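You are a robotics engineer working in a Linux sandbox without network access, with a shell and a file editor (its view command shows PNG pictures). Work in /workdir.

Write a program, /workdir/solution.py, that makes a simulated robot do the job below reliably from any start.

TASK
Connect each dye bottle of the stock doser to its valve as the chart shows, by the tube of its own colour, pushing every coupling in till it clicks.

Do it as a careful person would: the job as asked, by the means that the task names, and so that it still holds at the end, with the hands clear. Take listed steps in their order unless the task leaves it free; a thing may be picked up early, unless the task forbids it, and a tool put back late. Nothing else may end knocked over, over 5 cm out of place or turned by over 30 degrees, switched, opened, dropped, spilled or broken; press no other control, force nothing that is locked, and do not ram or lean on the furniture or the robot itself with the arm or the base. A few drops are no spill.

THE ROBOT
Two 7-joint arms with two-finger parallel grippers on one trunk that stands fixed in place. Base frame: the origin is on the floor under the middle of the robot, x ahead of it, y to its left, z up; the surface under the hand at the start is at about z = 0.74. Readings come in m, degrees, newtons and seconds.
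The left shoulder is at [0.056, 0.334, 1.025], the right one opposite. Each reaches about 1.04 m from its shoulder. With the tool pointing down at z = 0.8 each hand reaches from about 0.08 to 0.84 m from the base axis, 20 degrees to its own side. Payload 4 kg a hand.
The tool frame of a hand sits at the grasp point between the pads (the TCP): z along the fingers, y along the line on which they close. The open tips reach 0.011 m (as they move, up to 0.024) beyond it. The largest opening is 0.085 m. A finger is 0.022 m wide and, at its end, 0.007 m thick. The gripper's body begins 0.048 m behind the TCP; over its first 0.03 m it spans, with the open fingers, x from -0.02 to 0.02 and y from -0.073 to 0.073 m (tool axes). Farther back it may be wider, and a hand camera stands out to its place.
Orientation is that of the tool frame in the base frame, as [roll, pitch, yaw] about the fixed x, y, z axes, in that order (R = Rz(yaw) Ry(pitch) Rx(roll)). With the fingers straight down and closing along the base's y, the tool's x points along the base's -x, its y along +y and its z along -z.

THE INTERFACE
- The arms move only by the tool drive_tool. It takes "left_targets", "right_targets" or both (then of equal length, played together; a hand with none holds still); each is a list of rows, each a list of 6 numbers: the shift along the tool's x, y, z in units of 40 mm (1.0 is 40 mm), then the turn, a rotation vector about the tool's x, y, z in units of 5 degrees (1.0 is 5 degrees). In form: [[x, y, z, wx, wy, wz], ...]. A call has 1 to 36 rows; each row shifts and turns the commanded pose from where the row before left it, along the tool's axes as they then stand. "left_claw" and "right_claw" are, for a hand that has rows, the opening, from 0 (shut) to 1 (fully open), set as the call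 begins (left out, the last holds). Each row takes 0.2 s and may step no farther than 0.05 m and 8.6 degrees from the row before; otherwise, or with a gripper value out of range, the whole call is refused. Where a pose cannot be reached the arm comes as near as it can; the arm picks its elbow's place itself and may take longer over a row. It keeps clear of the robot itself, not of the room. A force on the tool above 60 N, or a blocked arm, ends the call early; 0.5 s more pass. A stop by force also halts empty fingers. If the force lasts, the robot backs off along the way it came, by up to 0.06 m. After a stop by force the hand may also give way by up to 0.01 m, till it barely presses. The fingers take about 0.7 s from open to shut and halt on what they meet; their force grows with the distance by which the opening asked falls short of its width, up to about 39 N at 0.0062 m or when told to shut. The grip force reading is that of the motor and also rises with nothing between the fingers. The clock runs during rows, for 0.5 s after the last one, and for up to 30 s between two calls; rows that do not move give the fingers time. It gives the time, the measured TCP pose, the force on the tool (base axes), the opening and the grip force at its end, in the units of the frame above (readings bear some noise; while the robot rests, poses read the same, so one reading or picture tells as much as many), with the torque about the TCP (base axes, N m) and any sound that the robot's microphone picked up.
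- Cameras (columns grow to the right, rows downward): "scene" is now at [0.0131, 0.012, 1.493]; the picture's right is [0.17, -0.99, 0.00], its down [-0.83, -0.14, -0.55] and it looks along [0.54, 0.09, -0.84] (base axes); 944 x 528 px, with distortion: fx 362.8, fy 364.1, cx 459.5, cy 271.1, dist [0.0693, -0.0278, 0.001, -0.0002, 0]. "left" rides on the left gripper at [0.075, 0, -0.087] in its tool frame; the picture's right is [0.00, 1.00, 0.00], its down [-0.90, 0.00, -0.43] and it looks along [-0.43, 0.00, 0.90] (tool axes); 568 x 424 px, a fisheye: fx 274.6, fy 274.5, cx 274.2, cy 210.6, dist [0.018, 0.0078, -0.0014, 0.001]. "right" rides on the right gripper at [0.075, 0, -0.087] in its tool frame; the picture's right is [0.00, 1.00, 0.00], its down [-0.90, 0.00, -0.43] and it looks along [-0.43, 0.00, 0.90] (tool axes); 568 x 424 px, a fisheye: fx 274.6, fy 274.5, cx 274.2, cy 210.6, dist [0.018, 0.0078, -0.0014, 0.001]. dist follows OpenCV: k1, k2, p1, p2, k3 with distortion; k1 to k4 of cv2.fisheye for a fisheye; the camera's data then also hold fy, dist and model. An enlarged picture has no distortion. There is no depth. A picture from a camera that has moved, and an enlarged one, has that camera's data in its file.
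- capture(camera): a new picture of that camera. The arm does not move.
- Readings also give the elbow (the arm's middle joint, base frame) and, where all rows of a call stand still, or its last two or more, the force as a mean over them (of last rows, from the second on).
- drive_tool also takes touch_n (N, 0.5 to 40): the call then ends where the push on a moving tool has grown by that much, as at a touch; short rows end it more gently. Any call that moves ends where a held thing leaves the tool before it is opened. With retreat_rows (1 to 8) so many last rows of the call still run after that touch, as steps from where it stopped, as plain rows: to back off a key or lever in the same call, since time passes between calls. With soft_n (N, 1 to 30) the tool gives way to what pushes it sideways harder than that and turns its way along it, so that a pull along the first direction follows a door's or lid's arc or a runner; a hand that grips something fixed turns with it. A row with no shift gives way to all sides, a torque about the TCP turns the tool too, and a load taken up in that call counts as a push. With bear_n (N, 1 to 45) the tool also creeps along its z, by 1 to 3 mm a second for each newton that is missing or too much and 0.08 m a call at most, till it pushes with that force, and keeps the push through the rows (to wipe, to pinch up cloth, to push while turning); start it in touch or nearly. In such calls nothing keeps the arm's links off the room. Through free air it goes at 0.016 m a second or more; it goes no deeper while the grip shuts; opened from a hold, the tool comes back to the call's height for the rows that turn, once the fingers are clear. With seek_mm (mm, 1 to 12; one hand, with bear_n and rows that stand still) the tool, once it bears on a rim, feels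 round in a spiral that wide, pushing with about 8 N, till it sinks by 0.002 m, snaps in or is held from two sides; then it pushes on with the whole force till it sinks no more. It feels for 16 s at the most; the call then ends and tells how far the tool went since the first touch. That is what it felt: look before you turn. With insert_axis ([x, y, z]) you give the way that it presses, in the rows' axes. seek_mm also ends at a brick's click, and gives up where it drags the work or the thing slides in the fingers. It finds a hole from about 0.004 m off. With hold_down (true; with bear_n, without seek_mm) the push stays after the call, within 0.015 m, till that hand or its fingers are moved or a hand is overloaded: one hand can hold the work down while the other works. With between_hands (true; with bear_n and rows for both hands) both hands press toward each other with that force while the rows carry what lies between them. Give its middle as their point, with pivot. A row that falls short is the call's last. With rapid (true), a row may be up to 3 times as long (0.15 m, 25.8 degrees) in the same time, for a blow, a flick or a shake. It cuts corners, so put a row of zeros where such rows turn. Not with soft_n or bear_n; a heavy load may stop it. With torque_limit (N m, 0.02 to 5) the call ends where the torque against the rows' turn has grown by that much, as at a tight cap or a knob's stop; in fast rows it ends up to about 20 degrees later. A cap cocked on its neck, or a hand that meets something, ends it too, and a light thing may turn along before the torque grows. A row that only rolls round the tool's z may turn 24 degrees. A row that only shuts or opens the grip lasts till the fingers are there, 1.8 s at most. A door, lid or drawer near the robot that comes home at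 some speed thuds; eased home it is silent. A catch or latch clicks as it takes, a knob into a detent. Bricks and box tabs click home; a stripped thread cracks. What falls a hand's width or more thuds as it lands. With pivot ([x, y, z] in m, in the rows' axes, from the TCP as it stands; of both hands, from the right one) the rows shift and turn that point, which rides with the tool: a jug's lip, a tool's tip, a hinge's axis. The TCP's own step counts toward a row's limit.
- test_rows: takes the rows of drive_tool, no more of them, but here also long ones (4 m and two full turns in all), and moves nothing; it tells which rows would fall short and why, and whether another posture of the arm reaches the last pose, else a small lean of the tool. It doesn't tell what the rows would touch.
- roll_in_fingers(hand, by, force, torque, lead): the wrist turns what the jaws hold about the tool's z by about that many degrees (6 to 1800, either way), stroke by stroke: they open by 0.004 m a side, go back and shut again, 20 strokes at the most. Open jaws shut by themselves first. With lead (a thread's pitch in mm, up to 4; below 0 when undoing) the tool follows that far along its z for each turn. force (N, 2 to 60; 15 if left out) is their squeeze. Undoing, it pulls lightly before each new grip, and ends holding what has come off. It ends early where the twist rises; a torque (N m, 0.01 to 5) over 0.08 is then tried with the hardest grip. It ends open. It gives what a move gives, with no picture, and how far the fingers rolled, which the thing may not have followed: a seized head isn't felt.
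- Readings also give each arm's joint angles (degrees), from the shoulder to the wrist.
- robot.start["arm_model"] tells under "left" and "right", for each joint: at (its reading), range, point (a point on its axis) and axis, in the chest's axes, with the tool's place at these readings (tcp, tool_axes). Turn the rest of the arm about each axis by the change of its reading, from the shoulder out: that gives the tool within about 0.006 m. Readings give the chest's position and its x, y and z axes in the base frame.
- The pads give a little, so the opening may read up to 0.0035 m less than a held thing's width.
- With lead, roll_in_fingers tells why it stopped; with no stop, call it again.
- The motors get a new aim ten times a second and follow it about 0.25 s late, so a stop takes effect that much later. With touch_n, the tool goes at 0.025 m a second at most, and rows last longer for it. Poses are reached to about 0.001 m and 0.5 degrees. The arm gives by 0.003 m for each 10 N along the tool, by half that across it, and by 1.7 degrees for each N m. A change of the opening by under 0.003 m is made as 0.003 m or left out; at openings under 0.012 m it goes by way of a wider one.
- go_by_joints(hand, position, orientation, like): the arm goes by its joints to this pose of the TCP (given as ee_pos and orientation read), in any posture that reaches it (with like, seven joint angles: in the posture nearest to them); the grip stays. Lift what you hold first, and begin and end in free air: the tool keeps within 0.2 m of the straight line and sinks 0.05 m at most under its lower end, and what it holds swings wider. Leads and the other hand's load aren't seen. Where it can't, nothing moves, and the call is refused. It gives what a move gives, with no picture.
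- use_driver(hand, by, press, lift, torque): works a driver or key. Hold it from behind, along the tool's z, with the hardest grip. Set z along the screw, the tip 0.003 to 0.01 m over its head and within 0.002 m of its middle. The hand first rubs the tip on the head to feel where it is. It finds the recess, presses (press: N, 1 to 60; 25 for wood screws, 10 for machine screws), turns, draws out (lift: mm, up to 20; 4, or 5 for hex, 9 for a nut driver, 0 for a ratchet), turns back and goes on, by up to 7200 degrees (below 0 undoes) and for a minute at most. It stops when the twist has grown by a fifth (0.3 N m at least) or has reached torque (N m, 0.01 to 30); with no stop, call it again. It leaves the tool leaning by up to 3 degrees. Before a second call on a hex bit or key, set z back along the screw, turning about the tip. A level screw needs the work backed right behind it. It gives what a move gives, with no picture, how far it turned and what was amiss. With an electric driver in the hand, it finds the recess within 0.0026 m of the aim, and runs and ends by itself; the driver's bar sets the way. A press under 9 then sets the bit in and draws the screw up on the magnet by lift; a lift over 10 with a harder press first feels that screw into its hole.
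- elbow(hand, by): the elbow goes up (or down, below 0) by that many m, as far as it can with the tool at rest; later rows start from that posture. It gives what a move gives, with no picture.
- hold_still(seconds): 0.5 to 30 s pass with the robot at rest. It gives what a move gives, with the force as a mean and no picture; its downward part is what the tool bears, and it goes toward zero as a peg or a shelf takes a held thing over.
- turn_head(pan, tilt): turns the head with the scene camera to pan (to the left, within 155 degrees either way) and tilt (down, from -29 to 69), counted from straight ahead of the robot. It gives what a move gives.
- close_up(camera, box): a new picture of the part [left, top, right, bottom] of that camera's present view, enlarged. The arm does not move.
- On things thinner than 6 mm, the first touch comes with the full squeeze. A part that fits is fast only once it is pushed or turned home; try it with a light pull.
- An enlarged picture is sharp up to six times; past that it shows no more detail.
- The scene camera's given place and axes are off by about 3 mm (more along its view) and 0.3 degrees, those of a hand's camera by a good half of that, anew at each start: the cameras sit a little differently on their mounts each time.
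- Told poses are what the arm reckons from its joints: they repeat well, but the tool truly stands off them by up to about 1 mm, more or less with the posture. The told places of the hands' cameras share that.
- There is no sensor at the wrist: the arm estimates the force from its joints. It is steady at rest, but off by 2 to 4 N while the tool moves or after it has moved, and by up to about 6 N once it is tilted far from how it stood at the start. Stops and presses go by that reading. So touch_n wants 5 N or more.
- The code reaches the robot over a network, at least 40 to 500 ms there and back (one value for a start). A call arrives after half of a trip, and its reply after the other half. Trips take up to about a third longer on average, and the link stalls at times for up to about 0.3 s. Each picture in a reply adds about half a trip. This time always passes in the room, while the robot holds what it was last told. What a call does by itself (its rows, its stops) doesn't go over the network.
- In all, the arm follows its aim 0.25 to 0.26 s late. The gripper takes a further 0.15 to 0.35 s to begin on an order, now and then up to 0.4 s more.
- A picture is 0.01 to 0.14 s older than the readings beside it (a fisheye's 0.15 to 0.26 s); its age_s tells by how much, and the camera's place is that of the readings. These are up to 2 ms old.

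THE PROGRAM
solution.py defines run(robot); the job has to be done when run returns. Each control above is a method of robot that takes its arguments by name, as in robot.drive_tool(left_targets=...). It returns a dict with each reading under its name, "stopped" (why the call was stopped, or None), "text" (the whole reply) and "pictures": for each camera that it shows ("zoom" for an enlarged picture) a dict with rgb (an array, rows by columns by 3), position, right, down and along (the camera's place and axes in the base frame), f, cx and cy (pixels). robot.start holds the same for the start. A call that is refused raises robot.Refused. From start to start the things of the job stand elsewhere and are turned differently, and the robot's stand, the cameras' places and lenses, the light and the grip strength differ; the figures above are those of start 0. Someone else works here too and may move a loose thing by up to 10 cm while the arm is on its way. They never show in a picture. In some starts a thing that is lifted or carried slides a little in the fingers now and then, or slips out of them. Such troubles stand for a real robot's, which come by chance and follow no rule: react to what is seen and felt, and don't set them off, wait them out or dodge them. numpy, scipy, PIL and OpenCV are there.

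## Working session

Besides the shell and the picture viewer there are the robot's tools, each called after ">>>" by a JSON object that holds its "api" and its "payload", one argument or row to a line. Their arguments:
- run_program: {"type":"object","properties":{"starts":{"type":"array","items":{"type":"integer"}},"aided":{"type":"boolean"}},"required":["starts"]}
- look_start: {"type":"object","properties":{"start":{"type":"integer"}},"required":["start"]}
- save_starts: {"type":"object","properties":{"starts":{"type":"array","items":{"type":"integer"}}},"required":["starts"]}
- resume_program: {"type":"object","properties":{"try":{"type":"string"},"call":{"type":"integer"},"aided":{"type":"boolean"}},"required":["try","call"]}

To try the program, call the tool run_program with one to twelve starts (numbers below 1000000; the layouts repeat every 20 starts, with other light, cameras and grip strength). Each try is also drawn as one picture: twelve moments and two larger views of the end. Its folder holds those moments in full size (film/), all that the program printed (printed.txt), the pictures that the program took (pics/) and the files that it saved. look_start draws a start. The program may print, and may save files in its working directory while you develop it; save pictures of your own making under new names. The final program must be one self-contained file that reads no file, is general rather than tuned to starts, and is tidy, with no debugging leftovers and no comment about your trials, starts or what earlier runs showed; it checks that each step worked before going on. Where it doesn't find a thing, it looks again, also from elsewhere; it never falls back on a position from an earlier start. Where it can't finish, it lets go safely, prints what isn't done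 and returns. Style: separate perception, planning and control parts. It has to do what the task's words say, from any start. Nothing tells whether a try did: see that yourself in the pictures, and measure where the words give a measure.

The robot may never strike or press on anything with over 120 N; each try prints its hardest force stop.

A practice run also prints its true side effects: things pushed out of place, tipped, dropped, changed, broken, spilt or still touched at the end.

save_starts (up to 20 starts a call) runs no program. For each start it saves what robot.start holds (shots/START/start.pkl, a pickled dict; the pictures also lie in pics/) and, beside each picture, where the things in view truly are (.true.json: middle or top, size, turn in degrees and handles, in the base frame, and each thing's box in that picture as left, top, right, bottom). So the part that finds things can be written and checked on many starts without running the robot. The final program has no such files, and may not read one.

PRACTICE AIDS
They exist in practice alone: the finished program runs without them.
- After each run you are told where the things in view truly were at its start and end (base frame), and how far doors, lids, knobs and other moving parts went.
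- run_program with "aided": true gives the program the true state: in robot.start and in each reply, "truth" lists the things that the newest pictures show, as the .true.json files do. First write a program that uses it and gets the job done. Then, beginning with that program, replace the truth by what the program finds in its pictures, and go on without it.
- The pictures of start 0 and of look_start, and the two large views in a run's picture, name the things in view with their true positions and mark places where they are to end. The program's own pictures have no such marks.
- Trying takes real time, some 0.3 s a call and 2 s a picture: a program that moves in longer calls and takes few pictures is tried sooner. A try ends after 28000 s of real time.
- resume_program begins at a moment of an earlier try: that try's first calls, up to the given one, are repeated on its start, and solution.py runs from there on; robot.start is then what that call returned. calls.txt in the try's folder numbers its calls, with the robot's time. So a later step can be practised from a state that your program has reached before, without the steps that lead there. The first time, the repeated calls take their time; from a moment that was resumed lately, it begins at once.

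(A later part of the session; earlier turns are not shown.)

View /workdir/view/t.png

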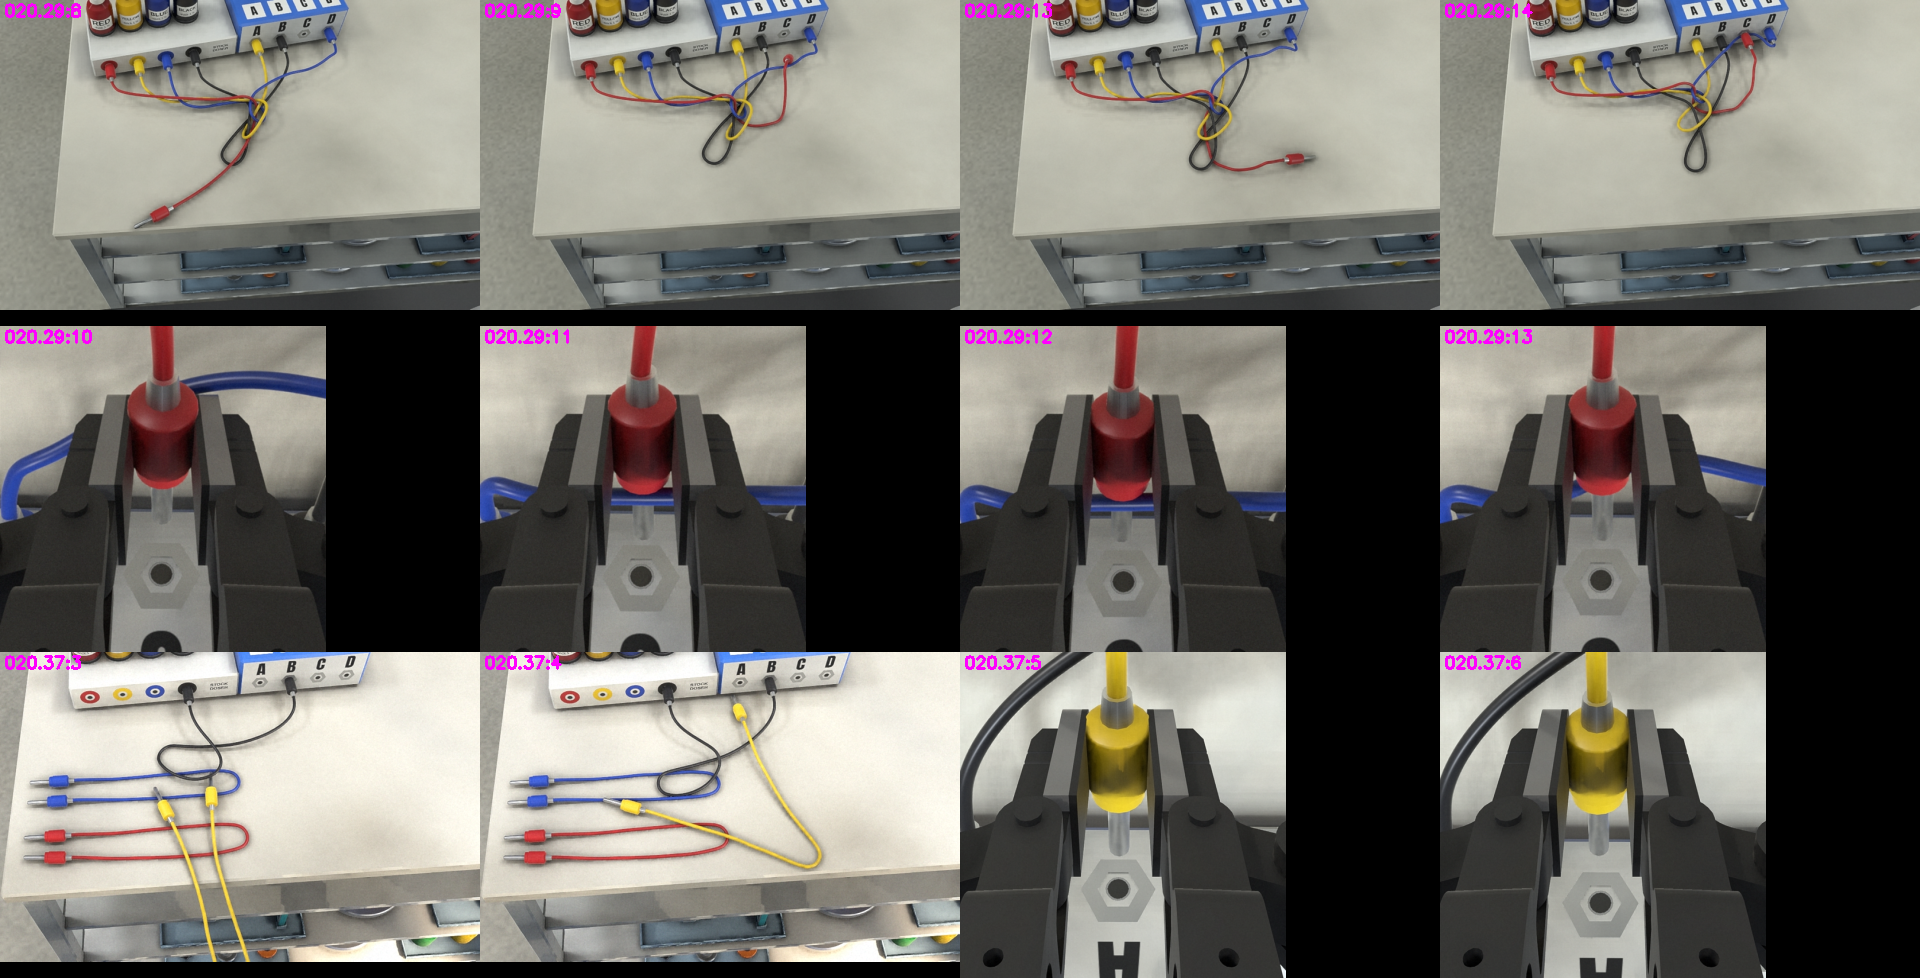

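```bash
cd /workdir && wc -l src/*.py && cat src/a_head.py src/g_job.py
```

```text
  157 src/a_head.py
  299 src/b_see.py
  342 src/c_see.py
   39 src/d_see.py
  336 src/e_plan.py
  165 src/f_ctl.py
  376 src/g_job.py
 1714 total
"""Connect each dye bottle of the stock doser to its valve, as the chart shows.

Perception finds the doser, the chart, the couplings and the tubes in the pictures.
Planning picks grasps, places and paths.  Control moves the arms and checks each step.
Lengths are in metres, angles in degrees.
"""
from collections import Counter
from dataclasses import dataclass, replace
from functools import cached_property, partial

import cv2
import numpy as np
from scipy import ndimage
from scipy.optimize import least_squares
from scipy.spatial.transform import Rotation

UP = np.array([0.0, 0.0, 1.0])
TABLE_Z = 0.74
SIDES = {"left": 1, "right": -1}
COLOURS = ("red", "yellow", "blue", "black")

# The doser, in its own frame: to the left along its face, out from its face, up from the table.
BOTTLE_SLOTS = (0.210, 0.158, 0.106, 0.054)
VALVE_SLOTS = (-0.0655, -0.1135, -0.1615, -0.2095)
SLOTS = BOTTLE_SLOTS + VALVE_SLOTS
SOCKET_HEIGHT = 0.033
DOSER_BOXES = (
    ((-0.030, -0.120, 0.0), (0.240, 0.0, 0.068)),
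    ((0.025, -0.115, 0.0), (0.240, -0.050, 0.146)),
    ((-0.240, -0.120, 0.0), (-0.028, 0.0, 0.092)),
    ((-0.230, -0.105, 0.0), (-0.045, -0.050, 0.116)),
    ((-0.300, -0.400, 0.0), (0.300, -0.130, 0.290)),
)

# A coupling, measured along its axis from the middle of its body toward the pin.
BODY_RADIUS = 0.0085
FERRULE_RADIUS = 0.004
PIN_RADIUS = 0.003
FERRULE_END = -0.0215
BODY_REAR = -0.0135
BODY_FRONT = 0.0165
PIN_TIP = 0.0445
TUBE_RADIUS = 0.0025
TUBE_LENGTH = 0.53

# The gripper, in its tool frame, at narrow openings.
FULL_OPENING = 0.085
USUAL_OPENING = 0.030
FINGER_TIP = 0.024
PAD_HALF_WIDTH = 0.011
PAD_THICKNESS = 0.0075
BACKING_THICKNESS = 0.014
BACKING_SETBACK = 0.006


class Trouble(Exception):
    """A step did not work out."""


def unit(heading):
    """The level unit vector of a heading."""
    angle = np.radians(heading)
    return np.stack([np.cos(angle), np.sin(angle), np.zeros_like(angle)], -1)


def direction(heading, dip):
    """The unit vector of a heading that dips below the level."""
    angle = np.radians(dip)[..., None]
    return np.cos(angle) * unit(heading) - np.sin(angle) * UP


def wrap(angle):
    return (angle + 180.0) % 360.0 - 180.0


def heading_of(vector):
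    return float(np.degrees(np.arctan2(vector[1], vector[0])))


def level_distance(one, other):
    return np.linalg.norm(np.asarray(one)[..., :2] - np.asarray(other)[..., :2], axis=-1)


def grid(*axes):
    """All combinations of the given values, one in each row."""
    return np.stack(np.meshgrid(*axes, indexing="ij"), -1).reshape(-1, len(axes))


def span(low, high, step):
    return np.linspace(low, high, int(round((high - low) / step)) + 1)


def ramp(value, low, high):
    return np.clip((value - low) / (high - low), 0, 1).astype(np.float32)


def climb(score, start, steps, rounds=4):
    """Maximise a vectorised score on ever finer grids round the best point so far."""
    best, steps = np.array(start, float), np.array(steps, float)
    offsets = grid(*[np.arange(-2.0, 3.0) if step else [0.0] for step in steps])
    for _ in range(rounds):
        trials = best + offsets * steps
        values = score(trials)
        best, steps = trials[np.argmax(values)], steps / 2
    return best, float(values.max())


@dataclass(frozen=True)
class Pose:
    """A hand: its TCP, the heading of a held pin, and the fingers' lean toward and beside it."""
    position: np.ndarray
    heading: float
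    lean: float = 0.0
    roll: float = 0.0

    @property
    def angles(self):
        return np.array([self.heading, self.lean, self.roll])

    @cached_property
    def axes(self):
        turn = Rotation.from_euler("yxz", (-self.lean, self.roll, self.heading), degrees=True)
        return turn.as_matrix() * (-1, 1, -1)

    def world(self, local):
        return self.position + np.asarray(local) @ self.axes.T

    def local(self, world):
        return (np.asarray(world) - self.position) @ self.axes

    def moved(self, by):
        return replace(self, position=self.position + by)

    def raised_to(self, height):
        return self.moved((height - self.position[2]) * UP)

    def backed_off(self, distance):
        return self.moved(-distance * self.axes[:, 2])


@dataclass(frozen=True)
class Hold:
    """How a coupling sits in a hand: its middle in the tool frame, and the lean that levels it."""
    offset: np.ndarray
    lean: float

    def pose_for(self, centre, heading):
        """The hand's pose that puts the coupling level at this place."""
        pose = Pose(np.asarray(centre), heading, self.lean)
        return pose.moved(-pose.axes @ self.offset)

    def corrected(self, ahead, dip):
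        """The hold of a coupling that lies farther ahead, and whose pin dips more."""
        shift = Pose(np.zeros(3), 0.0, self.lean).local((ahead, 0.0, 0.0))
        return Hold(self.offset + shift, self.lean + dip)


class Job:
    """Plugs in one coupling after another, and looks the table over before each."""
    ROUNDS = 26
    SNAG_FORCE = 14
    PUSH_FORCE = 27
    HARD_PUSH_FORCE = 35
    HOLDING_FORCE = 25

    def __init__(self, robot):
        self.arms = Arms(robot)
        self.eyes = Eyes(robot, self.arms)
        self.troubles = Trouble, robot.Refused
        self.doser = self.table = self.scene = self.held = None
        self.links, self.plugged, self.unseated = {}, {}, {}
        self.setbacks, self.failed_grasps = Counter(), []

    def run(self):
        for hand in SIDES:
            self.arms.settle(hand)
        self.find_doser()
        self.measure_doser()
        self.survey()
        for _ in range(self.ROUNDS):
            if not self.missing() or not self.work():
                return
            self.survey()

    def missing(self):
        """What is still to be plugged in."""
        if not self.links:
            return ["all tubes"]
        return [f"the {colour} tube at its {end}" for colour, slots in self.links.items()
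                for end, slot in zip(("bottle", "valve"), slots)
                if slot not in self.plugged or slot in self.unseated]

    # Looking

    def find_doser(self):
        """Find the doser with the head camera, and read which sockets belong together."""
        for pan, tilt in ((-4, 54), (-25, 48), (20, 48), (0, 38), (-50, 50), (45, 50)):
            self.eyes.turn_head(pan, tilt)
            for guess in guess_dosers(self.eyes.overview)[:3]:
                picture = self.eyes.zoom_scene(guess.world(
                    [(left, *rest) for left in (-0.27, 0.27) for rest in ((0, 0), (-0.26, 0.26))]))
                doser, count = fit_doser([picture], guess, SLOTS, 0.012)
                if count < 4:
                    continue
                slots, chart = read_sockets(picture, doser), read_chart(picture, doser)
                links = {colour: (slots.get(colour), slots.get(chart.get(colour)))
                         for colour in COLOURS}
                if {slot for pair in links.values() for slot in pair} == set(SLOTS):
                    self.doser, self.links = doser, links
                    return
        raise Trouble("the doser and its chart were not found")

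    def measure_doser(self):
        """Look at the sockets from close by, and line the head camera up with the hands."""
        pictures = []
        for hand, slots in (("left", BOTTLE_SLOTS), ("right", VALVE_SLOTS)):
            middle, heading = np.mean(slots), self.doser.heading
            self.arms.move(hand, Pose(self.doser.world((middle, 0.13, 0.16)), heading),
                           opening=USUAL_OPENING)
            pictures.append(self.eyes.zoom_fingers(hand, (164, 170, 384, 330)))
            self.arms.park(hand)
        doser, count = fit_doser(pictures, self.doser, SLOTS, 0.016)
        if count >= 2:
            self.eyes.offsets["scene"] += (doser.x - self.doser.x, doser.y - self.doser.y, 0)
            self.doser = doser

    def table_picture(self, doser):
        return self.eyes.zoom_scene(doser.world(
            [(0.33, 0, 0.06), (-0.42, 0, 0.06), (0.33, 0.38, 0), (-0.42, 0.34, 0)]))

    def doser_guesses(self):
        yield self.doser
        yield from guess_dosers(self.eyes.look("scene"))[:2]

    def follow_doser(self):
        """A picture of the table, by whose open sockets a doser that has shifted is placed anew."""
        free = [slot for slot in SLOTS if slot not in self.plugged]
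        for guess in self.doser_guesses():
            picture = self.table_picture(guess)
            doser, count = fit_doser([picture], guess, free, 0.018)
            if count >= min(len(free), 2):
                if any(level_distance(doser.socket(slot), self.doser.socket(slot)) > 0.004
                       for slot in free):
                    self.doser = doser
                return picture
        return self.table_picture(self.doser)

    def table_view(self, picture):
        hands = [self.arms.pose(hand).world(FINGERS) for hand in SIDES]
        return table_view(picture, self.doser, self.plugged, hands)

    def survey(self):
        """Look the table over with the head camera, and with the hands' where an end is missing."""
        picture = self.follow_doser()
        for slot in list(self.plugged):
            if find_hole(picture, self.doser, slot, 0.003) is not None:
                del self.plugged[slot]
                self.unseated.pop(slot, None)
        views = [self.table_view(picture)]
        self.scene = read_scene(views, self.doser, self.plugged)
        for hand in SIDES:
            if len(self.scene.traces) == len(SLOTS):
                break
            self.arms.go(hand, lookout(hand, self.doser), opening=USUAL_OPENING)
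            views.append(self.table_view(self.eyes.look(hand)))
            self.arms.park(hand)
            self.scene = read_scene(views, self.doser, self.plugged)
        if self.table is None:
            self.table = known_table(self.scene, self.doser)

    def look_closely(self, hand, piece, poses):
        """The surroundings of a piece, seen from three sides with a hand's camera."""
        views = []
        if poses[0].position[1] * SIDES[hand] < poses[-1].position[1] * SIDES[hand]:
            poses = poses[::-1]
        self.arms.go(hand, poses[0].moved(0.04 * UP), opening=USUAL_OPENING)
        for pose in poses:
            self.arms.move(hand, pose)
            picture = self.eyes.look(hand)
            blockers = [self.arms.pose(hand).world(FINGERS), *doser_blockers(self.doser, ())]
            views.append(TableView(picture, piece.centre, 0.115, 0.0006, blockers))
        return CloseView(views, piece.centre)

    # Deciding

    def work(self):
        """Do the best step that a hand can get at; False if there is none."""
        for slot in self.unseated:
            if self.setbacks[slot] < 3:
                self.setbacks[slot] += 1
                self.press_home(slot)
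                return True
        for step in next_steps(self.scene, self.doser, self.table, self.links, self.setbacks):
            choice = self.choose_hand(step)
            if choice is None:
                continue
            try:
                self.do(step, *choice)
                self.setbacks[step.key] += 0.4 if step.slot else 2.0
            except self.troubles:
                self.setbacks[step.key] += 1.5 if step.slot else 3.0
                self.let_go(choice[0])
            self.withdraw(choice[0])
            return True
        return False

    def choose_hand(self, step):
        """A hand and the poses to look at a piece from, and whether it gets to the slot too."""
        doser, piece = self.doser, step.piece
        for direct in (True, False) if step.slot else (False,):
            for hand, heading in hand_choices(piece, (piece.centre + step.goal) / 2):
                path = [USUAL_HOLD.pose_for(piece.centre, heading + 5 * np.sign(heading))]
                if direct:
                    path += [socket_pose(doser, step.slot, USUAL_HOLD, VIEW_GAP).raised_to(CARRY_Z),
                             socket_pose(doser, step.slot, USUAL_HOLD, SEATED_GAP - 0.02)]
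                for poses in view_poses(doser, self.arms.reach[hand], piece, heading):
                    if self.arms.reaches(hand, poses + path):
                        return hand, poses, direct
        return None

    def choose_grasp(self, hand, step, grasps):
        """The best grasp that keeps off the doser; a crowded one only after setbacks."""
        height, refusals = self.arms.pose(hand).position[2], 0
        for grasp in grasps:
            if refusals > 5 or grasp.cost > 3.3 + min(self.setbacks[step.key], 4):
                break
            path = grasp.path(height)
            if clear_of(self.doser, self.plugged, path) and self.arms.reach[hand].allows(path):
                if self.arms.reaches(hand, path):
                    return grasp
                refusals += 1
        raise Trouble(f"there is no room for the fingers at the {step.piece.colour} tube's end")

    def do(self, step, hand, poses, direct):
        """Pick a piece up, and plug it in or lay it where that will go better."""
        doser, seen, heading = self.doser, step.piece, poses[0].heading
        close = self.look_closely(hand, seen, poses)
        if not step.slot:
            grasp = self.choose_grasp(hand, step, ranked_grasps(
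                close, tube_handles(close.pieces_like(seen, 0.03)), heading, self.failed_grasps))
            self.pick(hand, grasp, grasp.handle.piece, seen)
            self.lay_down(hand, step.goal, [grasp.pose.heading])
            return
        coupling = close.coupling_like(seen)
        if coupling is None:
            raise Trouble(f"the {seen.colour} coupling is not where it was seen")
        grasp = self.choose_grasp(hand, step, ranked_grasps(
            close, coupling_handles(coupling, close), heading, self.failed_grasps, coupling))
        hold = self.pick(hand, grasp, coupling, seen)
        if not direct:
            side = np.sign(heading - doser.heading)
            self.lay_down(hand, (coupling.centre + doser.socket(step.slot, 0.15)) / 2,
                          [doser.heading + side * turn for turn in (20, 45)])
        elif grasp.handle.radius == BODY_RADIUS and pluggable(hold, 0.001):
            self.plug_in(hand, coupling.colour, step.slot, hold)
        else:
            self.lay_down(hand, coupling.centre, [grasp.pose.heading])

    # Acting

    def pick(self, hand, grasp, piece, seen):
        """Shut the fingers on a grasp's handle; gives how the piece sits in them."""
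        arms, handle = self.arms, grasp.handle
        above, ready, pose = grasp.path(arms.pose(hand).position[2])
        self.failed_grasps.append(handle.piece.centre)
        arms.move(hand, above, ready, opening=grasp.opening)
        arms.move(hand, pose.backed_off(0.02))
        arms.go(hand, pose, step=0.003, touch_n=7)
        if arms.pose(hand).local(handle.piece.centre)[2] > FINGER_TIP + 0.0005:
            raise Trouble(f"the fingers landed on something beside the {piece.colour} tube's end")
        arms.grip(hand, 0.0)
        if not -0.0035 < arms.width(hand) - 2 * handle.radius < 0.0012:
            raise Trouble(f"the fingers did not shut cleanly on the {piece.colour} tube's end")
        self.failed_grasps.pop()
        hold = hold_at(arms.pose(hand), piece)
        self.held = seen, hold, pose.heading
        return hold

    def carry(self, hand, goal):
        path = carry_path(self.doser, self.plugged, self.arms.pose(hand), goal)
        if path is None:
            raise Trouble("there is no clear way past the doser")
        width = self.arms.width(hand)
        self.arms.move(hand, *path, step=0.03, turn=5.0, touch_n=self.SNAG_FORCE)
        if self.arms.width(hand) < width - 0.003:
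            raise Trouble("the held end slipped out of the fingers")

    def lay_down(self, hand, near, headings):
        """Lay the held piece on a free part of the table near a point, and let go."""
        arms, refused = self.arms, []
        piece, hold, _ = self.held
        for place in resting_places(piece, self.scene, self.doser, self.table, near, headings):
            if any(level_distance(place.centre, other) < 0.03 for other in refused):
                continue
            pose = hold.pose_for(place.centre, place.heading)
            path = carry_path(self.doser, self.plugged, arms.pose(hand), pose)
            if path and arms.reaches(hand, path):
                self.carry(hand, pose.moved(0.012 * UP))
                arms.go(hand, pose, step=0.003, touch_n=7)
                self.release(hand)
                return
            refused.append(place.centre)
        raise Trouble(f"there is no place to lay the {piece.colour} tube's end")

    def release(self, hand):
        self.arms.grip(hand, self.arms.width(hand) + 0.01)
        self.held = None

    def let_go(self, hand):
        """After a mishap, put down what the hand holds: on a free place, or else right below."""
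        arms = self.arms
        if self.held and arms.holds(hand):
            piece, hold, _ = self.held
            pose = arms.pose(hand)
            try:
                self.lay_down(hand, (piece.centre + pose.position) / 2, [pose.heading])
                return
            except self.troubles:
                arms.go(hand, arms.pose(hand).raised_to(TABLE_Z + FINGER_TIP + 0.003),
                        step=0.003, touch_n=7)
        self.release(hand)

    def withdraw(self, hand):
        """Take the empty hand away, opening it wide; if a tube hangs on it, go back and turn."""
        arms = self.arms
        low = opening_pose(self.doser, arms.pose(hand))
        high = low.raised_to(max(low.position[2], HOVER_Z))
        arms.go(hand, low, touch_n=self.SNAG_FORCE)
        for turn in (-50, 50, -100, 0):
            if arms.park(hand, opening=FULL_OPENING, touch_n=self.SNAG_FORCE):
                return
            arms.go(hand, high, low, touch_n=2 * self.SNAG_FORCE)
            arms.go(hand, replace(high, heading=high.heading + turn), touch_n=self.SNAG_FORCE)
        raise Trouble(f"a tube hangs on the {hand} hand")

    def check_hold(self, hand, hold, colour):
        """A picture along the fingers, and the hold as it shows it."""
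        picture = self.eyes.zoom_fingers(hand)
        ahead, dip, _ = read_hold(picture, self.arms.pose(hand), hold, colour)
        share = 1.0 if abs(ahead) > 0.003 or abs(dip) > 4 else 0.5
        return picture, hold.corrected(share * ahead, share * dip)

    def plug_in(self, hand, colour, slot, hold):
        """Carry the held coupling to its socket, push it home and let go."""
        arms = self.arms
        self.carry(hand, socket_pose(self.doser, slot, hold, VIEW_GAP))
        picture, hold = self.check_hold(hand, hold, colour)
        self.held = self.held[0], hold, self.held[2]
        if not pluggable(hold, 0.003):
            raise Trouble(f"the {colour} coupling slid in the fingers")
        doser, _ = fit_doser([picture], self.doser, [slot], 0.008)
        arms.move(hand, socket_pose(doser, slot, hold, AIM_GAP), step=0.009)
        arms.tare(hand)
        if not self.enter(hand, doser, slot, hold):
            arms.go(hand, socket_pose(doser, slot, hold, VIEW_GAP), step=0.003)
            raise Trouble(f"the {colour} coupling missed its socket")
        self.held = None
        self.push_home(hand, slot, hold, self.PUSH_FORCE,
                       gap_at(doser, arms.pose(hand), hold) - SEATED_GAP + 0.008)
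        self.plugged[slot] = colour
        self.release(hand)

    def enter(self, hand, doser, slot, hold):
        """Put the pin into its socket, feeling for the hole if it meets the rim."""
        arms = self.arms
        arms.go(hand, socket_pose(doser, slot, hold, ENTERED_GAP), step=0.002, touch_n=10)
        if gap_at(doser, arms.pose(hand), hold) > ENTERED_GAP + 0.003:
            arms.feel_for_hole(hand, unit(doser.heading))
        return gap_at(doser, arms.pose(hand), hold) < ENTERED_GAP + 0.003

    def push_home(self, hand, slot, hold, most_force, most_travel):
        """Push along the pin till it clicks, or else note where the coupling stands unseated.

        The hand gives way to sideways forces, and leans against the wrist's give, so that the
        pin doesn't jam.
        """
        arms, ahead = self.arms, unit(self.doser.heading)
        start, force, push, lean = arms.pose(hand).position, np.zeros(3), 0.0, 0.0
        for _ in range(30):
            turn = 0.05 * push - lean
            reply = arms.nudge(hand, 0.002 * ahead + 0.0002 * (force - (force @ ahead) * ahead),
                               turn, hold.offset)
            force, lean = arms.load(hand), lean + turn
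            push = max(-force @ ahead, 0.0)
            if (arms.clicked or reply["stopped"] or push > most_force
                    or (arms.pose(hand).position - start) @ ahead > most_travel):
                break
        arms.nudge(hand, -0.0004 * push * ahead, -lean, hold.offset)
        if arms.clicked:
            self.unseated.pop(slot, None)
        else:
            self.unseated[slot] = arms.pose(hand).world(hold.offset)

    def hold_doser(self, hand, slot):
        """Keep the doser from sliding, if the hand gets to a place for that."""
        arms = self.arms
        for pose in holding_poses(self.doser, self.plugged, slot):
            if arms.reaches(hand, [pose.backed_off(0.12), pose]):
                arms.move(hand, pose.backed_off(0.12), opening=0.0)
                arms.move(hand, pose.backed_off(0.02), touch_n=self.SNAG_FORCE)
                arms.go(hand, pose, step=0.003, touch_n=7)
                arms.bear_down(hand, self.HOLDING_FORCE)
                return

    def press_home(self, slot):
        """Take a new hold of an unseated coupling, and push while the other hand holds the doser."""
        arms, pose = self.arms, REAR_HOLD.pose_for(self.unseated[slot], self.doser.heading)
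        hand, helper = ("left", "right") if slot > 0 else ("right", "left")
        try:
            arms.move(hand, pose.backed_off(0.12), opening=2 * BODY_RADIUS + 0.012)
            arms.move(hand, pose.backed_off(0.025), touch_n=self.SNAG_FORCE)
            arms.tare(hand)
            arms.move(hand, pose, step=0.003, touch_n=10)
            self.hold_doser(helper, slot)
            arms.grip(hand, 0.0)
            if abs(arms.width(hand) - 2 * BODY_RADIUS) < 0.003:
                self.push_home(hand, slot, REAR_HOLD, self.HARD_PUSH_FORCE, 0.026)
        except self.troubles:
            self.setbacks[slot] += 0.5
        self.release(hand)
        arms.go(helper, arms.pose(helper).backed_off(0.1))
        arms.park(helper)
        self.withdraw(hand)


def run(robot):
    job = Job(robot)
    try:
        job.run()
    except job.troubles as trouble:
        print(f"Stopped: {trouble}.")
    missing = job.missing()
    print(f"Not done: {', '.join(missing)}." if missing else "All four tubes are connected.")
```

```bash
cd /workdir && cat src/e_plan.py
```

```text
# ----------------------------------------------------------------------------------------------
# Planning
# ----------------------------------------------------------------------------------------------

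HOVER_Z = TABLE_Z + 0.125
CARRY_Z = TABLE_Z + 0.095
DRAG_Z = TABLE_Z + 0.045
APPROACH = 0.04
VIEW_GAP = 0.028
AIM_GAP = 0.010
ENTERED_GAP = -0.008
SEATED_GAP = BODY_FRONT - PIN_TIP
SIDING = VALVE_SLOTS[-1] - 0.2
PARKED_JOINTS = [-62.0, 30.0, -70.0, 98.0, 28.0, 76.0, 125.0]
USUAL_HOLD = Hold(np.array([0.0, 0.0, FINGER_TIP - 0.0055]), 12.0)
REAR_HOLD = USUAL_HOLD.corrected(0.004, 0.0)

FINGERS = np.concatenate([grid([-x, 0.0, x], span(-y, y, 0.012), [z]) for x, y, z in (
    (0.011, 0.021, 0.024), (0.011, 0.027, 0.017), (0.011, 0.030, 0.0), (0.016, 0.042, -0.024),
    (0.020, 0.050, -0.044), (0.020, 0.062, -0.060), (0.020, 0.070, -0.076))])
WRIST = np.concatenate([0.045 * unit(np.arange(0.0, 360.0, 30.0)) + z * UP
                        for z in (-0.076, -0.11, -0.15, -0.2, -0.25)])
CAMERA = np.r_[grid([0.055, 0.10], [-0.02, 0.0, 0.02], [-0.068, -0.115]),
               grid([0.08], [-0.048, 0.0, 0.048], [-0.15, -0.19])]
GRIPPER = np.concatenate([FINGERS, WRIST, CAMERA])


def parking(hand):
    """Where a hand waits, out of the head camera's view of the work."""
    return Pose(np.array([0.40, 0.48 * SIDES[hand], 1.02]), 45.0 * SIDES[hand])


def lookout(hand, doser):
    """Where a hand's camera looks over its own side of the table."""
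    return Pose(doser.world((0.04 + 0.14 * SIDES[hand], 0.16, 0.23)), doser.heading)


class Reach:
    """Where an arm gets to with its elbow still bent; a stretched arm may get stuck."""
    MARGIN = 0.016

    def __init__(self, start, hand):
        model = start["arm_model"][hand]
        joints = np.array(model["point"])
        shoulder, elbow, wrist = joints[[1, 3, 5]]
        self.shoulder = start["chest position"] + shoulder @ np.array(start["chest axes"])
        self.length = np.linalg.norm(elbow - shoulder) + np.linalg.norm(wrist - elbow)
        self.hand_length = np.linalg.norm(model["tcp"] - wrist)

    def allows(self, poses):
        return all(np.linalg.norm(pose.backed_off(self.hand_length).position - self.shoulder)
                   < self.length - self.MARGIN for pose in poses)


def sweep(poses, step, turn):
    """Evenly spaced poses that lead from the first pose through all the others."""
    path = []
    for start, end in zip(poses, poses[1:]):
        shift, swing = end.position - start.position, end.angles - start.angles
        count = int(max(np.linalg.norm(shift) / step, np.linalg.norm(swing) / turn)) + 1
        path += [Pose(start.position + shift * share, *(start.angles + swing * share))
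                 for share in np.arange(1, count + 1) / count]
    return path


def clear_of(doser, plugged, poses, margin=0.005):
    """Whether the gripper keeps off the doser and the plugged couplings along these poses."""
    local = doser.local(np.concatenate([pose.world(GRIPPER)
                                        for pose in poses[:1] + sweep(poses, 0.01, 6.0)]))
    return not any(((local > np.subtract(low, margin)) & (local < np.add(high, margin))).all(1).any()
                   for low, high in (*DOSER_BOXES, *map(plug_box, plugged)))


def view_poses(doser, reach, piece, heading):
    """Sets of three poses from which a hand's camera sees a piece from different sides."""
    for back, lean in ((0.0, 0.0), (0.025, 8.0), (0.05, 15.0)):
        for height in HOVER_Z + span(0.0, 0.06, 0.02):
            poses = [Pose(piece.at(ahead - back, aside), heading, lean).raised_to(height)
                     for ahead, aside in ((0.0, 0.06), (0.07, 0.0), (0.0, -0.06))]
            if reach.allows(poses) and clear_of(doser, (), poses):
                yield poses
                break


def holding_poses(doser, plugged, slot):
    """Poses in which the other hand's shut fingers stand on the doser, well beside a socket."""
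    side = np.sign(slot)
    for apart, lean in grid((0.17, 0.19, 0.21, 0.23), (15.0, 25.0)):
        place = slot - side * apart
        top = next(high[2] for low, high in DOSER_BOXES if low[0] <= place <= high[0])
        pose = Pose(doser.world((place, -0.02, top)), doser.heading, lean, side * lean)
        if clear_of(doser, plugged, [pose.backed_off(FINGER_TIP + 0.02)]):
            yield pose.backed_off(FINGER_TIP)


def opening_pose(doser, pose):
    """Where a hand that draws back from a pose first has room to open wide."""
    poses = pose.backed_off(0.015), pose.backed_off(APPROACH)
    return next((lifted for lifted in poses if clear_of(
        doser, (), [lifted.moved(aside * pose.axes[:, 1]) for aside in (-0.035, 0.035)], 0.0)),
        poses[-1].raised_to(max(poses[-1].position[2], HOVER_Z)))


@dataclass(frozen=True)
class Handle:
    """A round piece that the fingers can shut on, with the leans to try and what it costs."""
    piece: Piece
    radius: float
    leans: tuple
    cost: float


@dataclass(frozen=True)
class Grasp:
    """Where and how wide the fingers go down on a handle."""
    handle: Handle
    pose: Pose
    opening: float
    cost: float

    def path(self, height):
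        ready = self.pose.backed_off(APPROACH)
        return [ready.raised_to(max(height, ready.position[2])), ready, self.pose]


def hold_at(pose, piece):
    """How a piece sits in a hand that has shut on it at this pose."""
    return Hold(pose.local(piece.centre) * (1, 0, 1), pose.lean + piece.dip)


def pluggable(hold, slack=0.0):
    """Whether a coupling held so can be pushed home before the hand meets the doser."""
    return (-0.003 - slack < -hold.offset[0] < 0.007 + slack and 5 - 1500 * slack < hold.lean < 35
            and hold.offset[2] < FINGER_TIP - 0.0024 + slack)


def tube_handles(pieces):
    return [Handle(piece, TUBE_RADIUS, (0.0,), 0.6) for piece in pieces]


def coupling_handles(coupling, close):
    """The body, the pin, and the tube just behind the coupling."""
    return ([Handle(coupling.part(along), BODY_RADIUS, (12.0, 7.0, 0.0), 40 * abs(along))
             for along in (0.0, -0.003, -0.006, 0.002, 0.008, -0.011)]
            + [Handle(coupling.part(along), PIN_RADIUS, (0.0,), 0.0) for along in (0.031, 0.036)]
            + tube_handles(close.pieces_like(coupling.part(-0.045), 0.01)))


def finger_room(pose, side, radius, beads):
    """How far beside a handle one finger best goes down, and what that costs; None if nowhere."""
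    rooms = np.array([0.005, 0.0035, 0.0025, 0.0015])
    reach = np.array([(PAD_HALF_WIDTH, PAD_THICKNESS, FINGER_TIP),
                      (PAD_HALF_WIDTH, BACKING_THICKNESS, FINGER_TIP - BACKING_SETBACK)])
    corners = reach + (radius + rooms)[:, None, None] * (0, 1, 0)
    drops = -pose.axes[2] * (np.sign(-pose.axes[2, 0]), side, 1)
    lowest = pose.position[2] - (corners @ drops).max(1) - TABLE_Z
    if lowest.max() < 0.0004:
        return None
    local = pose.local(beads) * (1, side, 1)
    local = np.r_[local[local[:, 1] > 0], np.ones((3, 3))]
    beyond = np.c_[np.abs(local[:, 0]), local[:, 1:]] - corners[:, :, None]
    apart = np.linalg.norm(np.maximum(beyond, 0), axis=-1) + np.minimum(beyond.max(-1), 0)
    clearance = np.partition(apart.min(1), 2)[:, 2] - TUBE_RADIUS
    costs = (0.4 * ramp(clearance, 0.003, 0.0) + 4 * ramp(clearance, 0.0, -0.005)
             + 0.5 * ramp(rooms, 0.005, 0.001) ** 2 + np.where(lowest < 0.0004, np.inf, 0))
    return rooms[np.argmin(costs)], costs.min()


def grasps_on(handle, heading, beads, coupling):
    """The ways to take a handle; those that serve to plug its coupling in cost less."""
    piece, grasps = handle.piece, []
    heading += wrap(piece.heading - heading)
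    for lean, roll, depth in grid(handle.leans, (0, -12, 12, -22, 22),
                                  (0.0068, 0.0055, 0.004, 0.003, 0.002, 0.001)):
        pose = Pose(piece.centre, heading, lean - piece.dip, roll).backed_off(FINGER_TIP - depth)
        fingers = [finger_room(pose, side, handle.radius, beads) for side in (1, -1)]
        if None in fingers:
            continue
        (left, left_cost), (right, right_cost) = fingers
        plugs = handle.radius == BODY_RADIUS and pluggable(hold_at(pose, coupling))
        cost = (handle.cost + left_cost + right_cost + abs(roll) / 30 + 1.5 * (not plugs)
                + 0.7 * ramp(depth, 0.0056, 0.001) ** 2 + 0.01 * abs(lean - handle.leans[0]))
        grasps.append(Grasp(handle, pose.moved((left - right) / 2 * pose.axes[:, 1]),
                            max(2 * handle.radius + left + right, 0.012), cost))
    return grasps


def ranked_grasps(close, handles, heading, failed, coupling=None):
    """All grasps on the handles, best first; those near the `failed` places fall behind."""
    grasps = []
    for handle in handles:
        centre, own = handle.piece.centre, None if handle.radius == TUBE_RADIUS else coupling
        again = sum(level_distance(centre, place) < 0.012 for place in failed)
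        grasps += grasps_on(replace(handle, cost=handle.cost + 2 * again), heading,
                            close.beads(handle.piece, own), coupling)
    return sorted(grasps, key=lambda grasp: grasp.cost)


def socket_pose(doser, slot, hold, gap):
    """The hand's pose that holds the pin's tip this far before a socket."""
    return hold.pose_for(doser.socket(slot, PIN_TIP + gap), doser.heading)


def gap_at(doser, pose, hold):
    """How far before the doser's face a hand holds the pin's tip; below 0 inside a socket."""
    return doser.local(pose.world(hold.offset))[1] - PIN_TIP


def carry_path(doser, plugged, start, end):
    """A path over the table between two low poses that keeps off the doser, or None."""
    far = level_distance(start.position, end.position) > 0.07
    height = max(CARRY_Z if far else DRAG_Z, start.position[2])
    lifted, above = start.raised_to(height), end.raised_to(height)
    for out in (0.0, 0.04, 0.08):
        via = [lifted.moved(out * doser.axes[1]), above.moved(out * doser.axes[1])] if out else []
        if clear_of(doser, plugged, [lifted, *via, above, end]):
            return [lifted, *via, above, end]
    return None


def hand_choices(piece, toward):
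    """Hands, each with the wrist's heading for a piece, likeliest first."""
    choices = [(abs(heading) + 150 * (hand != ("left" if toward[1] > 0 else "right")), hand, heading)
               for hand, side in SIDES.items()
               for heading in wrap(piece.heading) + np.array([-360.0, 0.0, 360.0])
               if -120 < side * heading < 310]
    return [(hand, heading) for _, hand, heading in sorted(choices)]


@dataclass(frozen=True)
class Step:
    """A coupling to plug into a slot, or, with no slot, a piece of tube to draw toward a goal."""
    piece: Piece
    goal: np.ndarray
    key: tuple
    slot: float = None


def open_piece(scene, doser, table, end, along):
    """The piece of an end's tube, about so far from it, that the fingers can get at; or None."""
    trace = scene.traces[end]
    if len(trace) < 9:
        return None
    points, ways = trace[2:-2], trace[:-4] - trace[4:]
    lengths = 0.005 * np.arange(2, len(trace) - 2)
    others = [other for other in scene.traces if other.colour != end.colour]
    near = np.concatenate([np.ones((1, 3))] + [scene.traces[other] for other in others]
                          + [other.at(span(-0.02, 0.04, 0.005)) for other in scene.traces])
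    room = level_distance(points[:, None], near).min(1)
    costs = (np.abs(lengths - along) + 0.15 * ramp(room, 0.022, 0.008)
             + ramp(doser.local(points)[:, 1], 0.08, 0.04)
             + ramp(depth_inside(table, points), -0.01, -0.05))
    best = np.argmin(costs)
    return Piece(end.colour, points[best], heading_of(ways[best]))


def tube_step(doser, piece, goal, key):
    """A step that takes a piece of tube with the hand's camera on the robot's side."""
    heading = doser.heading + wrap(2 * (piece.heading - doser.heading)) / 2
    return Step(replace(piece, heading=heading), goal, key)


def next_steps(scene, doser, table, links, setbacks):
    """What can be done next, best first; a step falls behind by its setbacks so far.

    Short links come first, so that later tubes pass round them.  Each tube goes to the nearer
    socket first, so that its long move drags no loose end into the other tubes.  An end that
    can't be taken is drawn into the open by its tube, and so is one that isn't seen.
    """
    steps = []
    for turn, colour in enumerate(sorted(links, key=lambda key: links[key][0] - links[key][1])):
        free = [slot for slot in links[colour] if slot not in scene.plugged]
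        loose = sorted((end for end in scene.loose if end.colour == colour),
                       key=lambda end: doser.local(end.centre)[1])
        for index, end in enumerate(loose):
            key = colour, len(free), index
            slot = min(free, key=lambda slot: level_distance(doser.socket(slot), end.centre))
            steps.append((4 * turn + index, Step(end, doser.socket(slot), (*key, "plug"), slot)))
            if piece := open_piece(scene, doser, table, end, 0.04):
                goal = toward_open_table(doser, piece.centre)
                steps.append((4 * turn + index + 2.6, tube_step(doser, piece, goal, (*key, "draw"))))
        ends = scene.ends(colour)
        if len(ends) == 1 and (piece := open_piece(scene, doser, table, ends[0], TUBE_LENGTH)):
            steps.append((4 * turn + 2, tube_step(doser, piece, piece.at(0.25), (colour, "find"))))
    return [step for _, step in sorted(steps, key=lambda item: item[0] + setbacks[item[1].key])]


def known_table(scene, doser):
    """An outline round the doser's foot and the couplings, drawn out along the table's length."""
    points = np.concatenate([coupling.at(np.array([0.0, 0.015])) for coupling in scene.loose]
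                            + [doser.corners(box) for box in DOSER_BOXES[:4]])
    beyond = np.c_[points[:, 0], np.full(len(points), doser.y + SIDING)]
    return cv2.convexHull(np.float32(np.r_[points[:, :2], beyond]))


def depth_inside(outline, points):
    return np.array([cv2.pointPolygonTest(outline, (float(x), float(y)), True)
                     for x, y, _ in points])


def toward_open_table(doser, point):
    """A point a hand's width from this one, toward the middle of the table."""
    return point + 0.1 * unit(heading_of(doser.world((0.0, 0.19, 0.0)) - point))


def resting_places(piece, scene, doser, table, near, headings):
    """Places where a piece can be laid down with room for the fingers, best first."""
    view = scene.view
    taken = view.tubes(scene.loose) | ~view.valid
    for point in scene.traces.get(piece, np.zeros((0, 3)))[:24]:
        taken &= level_distance(view.points, point) > 0.005
    for other in scene.loose:
        if other is not piece:
            taken |= other.covers(view.points, 0.0) | (
                level_distance(view.points, other.at(0.033)) < 0.007)
    room = np.float32(ndimage.distance_transform_edt(~taken) * view.step)
    spots = doser.world(grid(span(-0.4, 0.34, 0.006), span(0.07, 0.45, 0.006), [BODY_RADIUS]))
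    inside = depth_inside(table, spots)
    spots, inside = spots[inside > 0], inside[inside > 0]
    partner, places = scene.partner(piece), []
    for heading in headings:
        def room_at(*alongs):
            return np.min([view.read(room, spots + along * unit(heading)) for along in alongs], 0)

        costs = (level_distance(spots, near) + 0.03 * ramp(inside, 0.03, 0.0)
                 + 0.5 * np.maximum((near - spots) @ unit(heading), 0)
                 + 0.1 * ramp(doser.local(spots)[:, 1], 0.11, 0.07)
                 + 0.06 * ramp(room_at(-0.008, 0.008), 0.036, 0.022)
                 + 0.3 * ramp(room_at(-0.008, 0.008), 0.024, 0.008)
                 + 0.03 * ramp(room_at(-0.03, 0.025, 0.04), 0.015, 0.003))
        if partner:
            costs += 10 * np.maximum(level_distance(spots, partner.centre) - 0.85 * TUBE_LENGTH, 0)
        places += [(cost, Piece(piece.colour, spot, heading)) for cost, spot in zip(costs, spots)]
    return [place for _, place in sorted(places, key=lambda item: item[0])]
```

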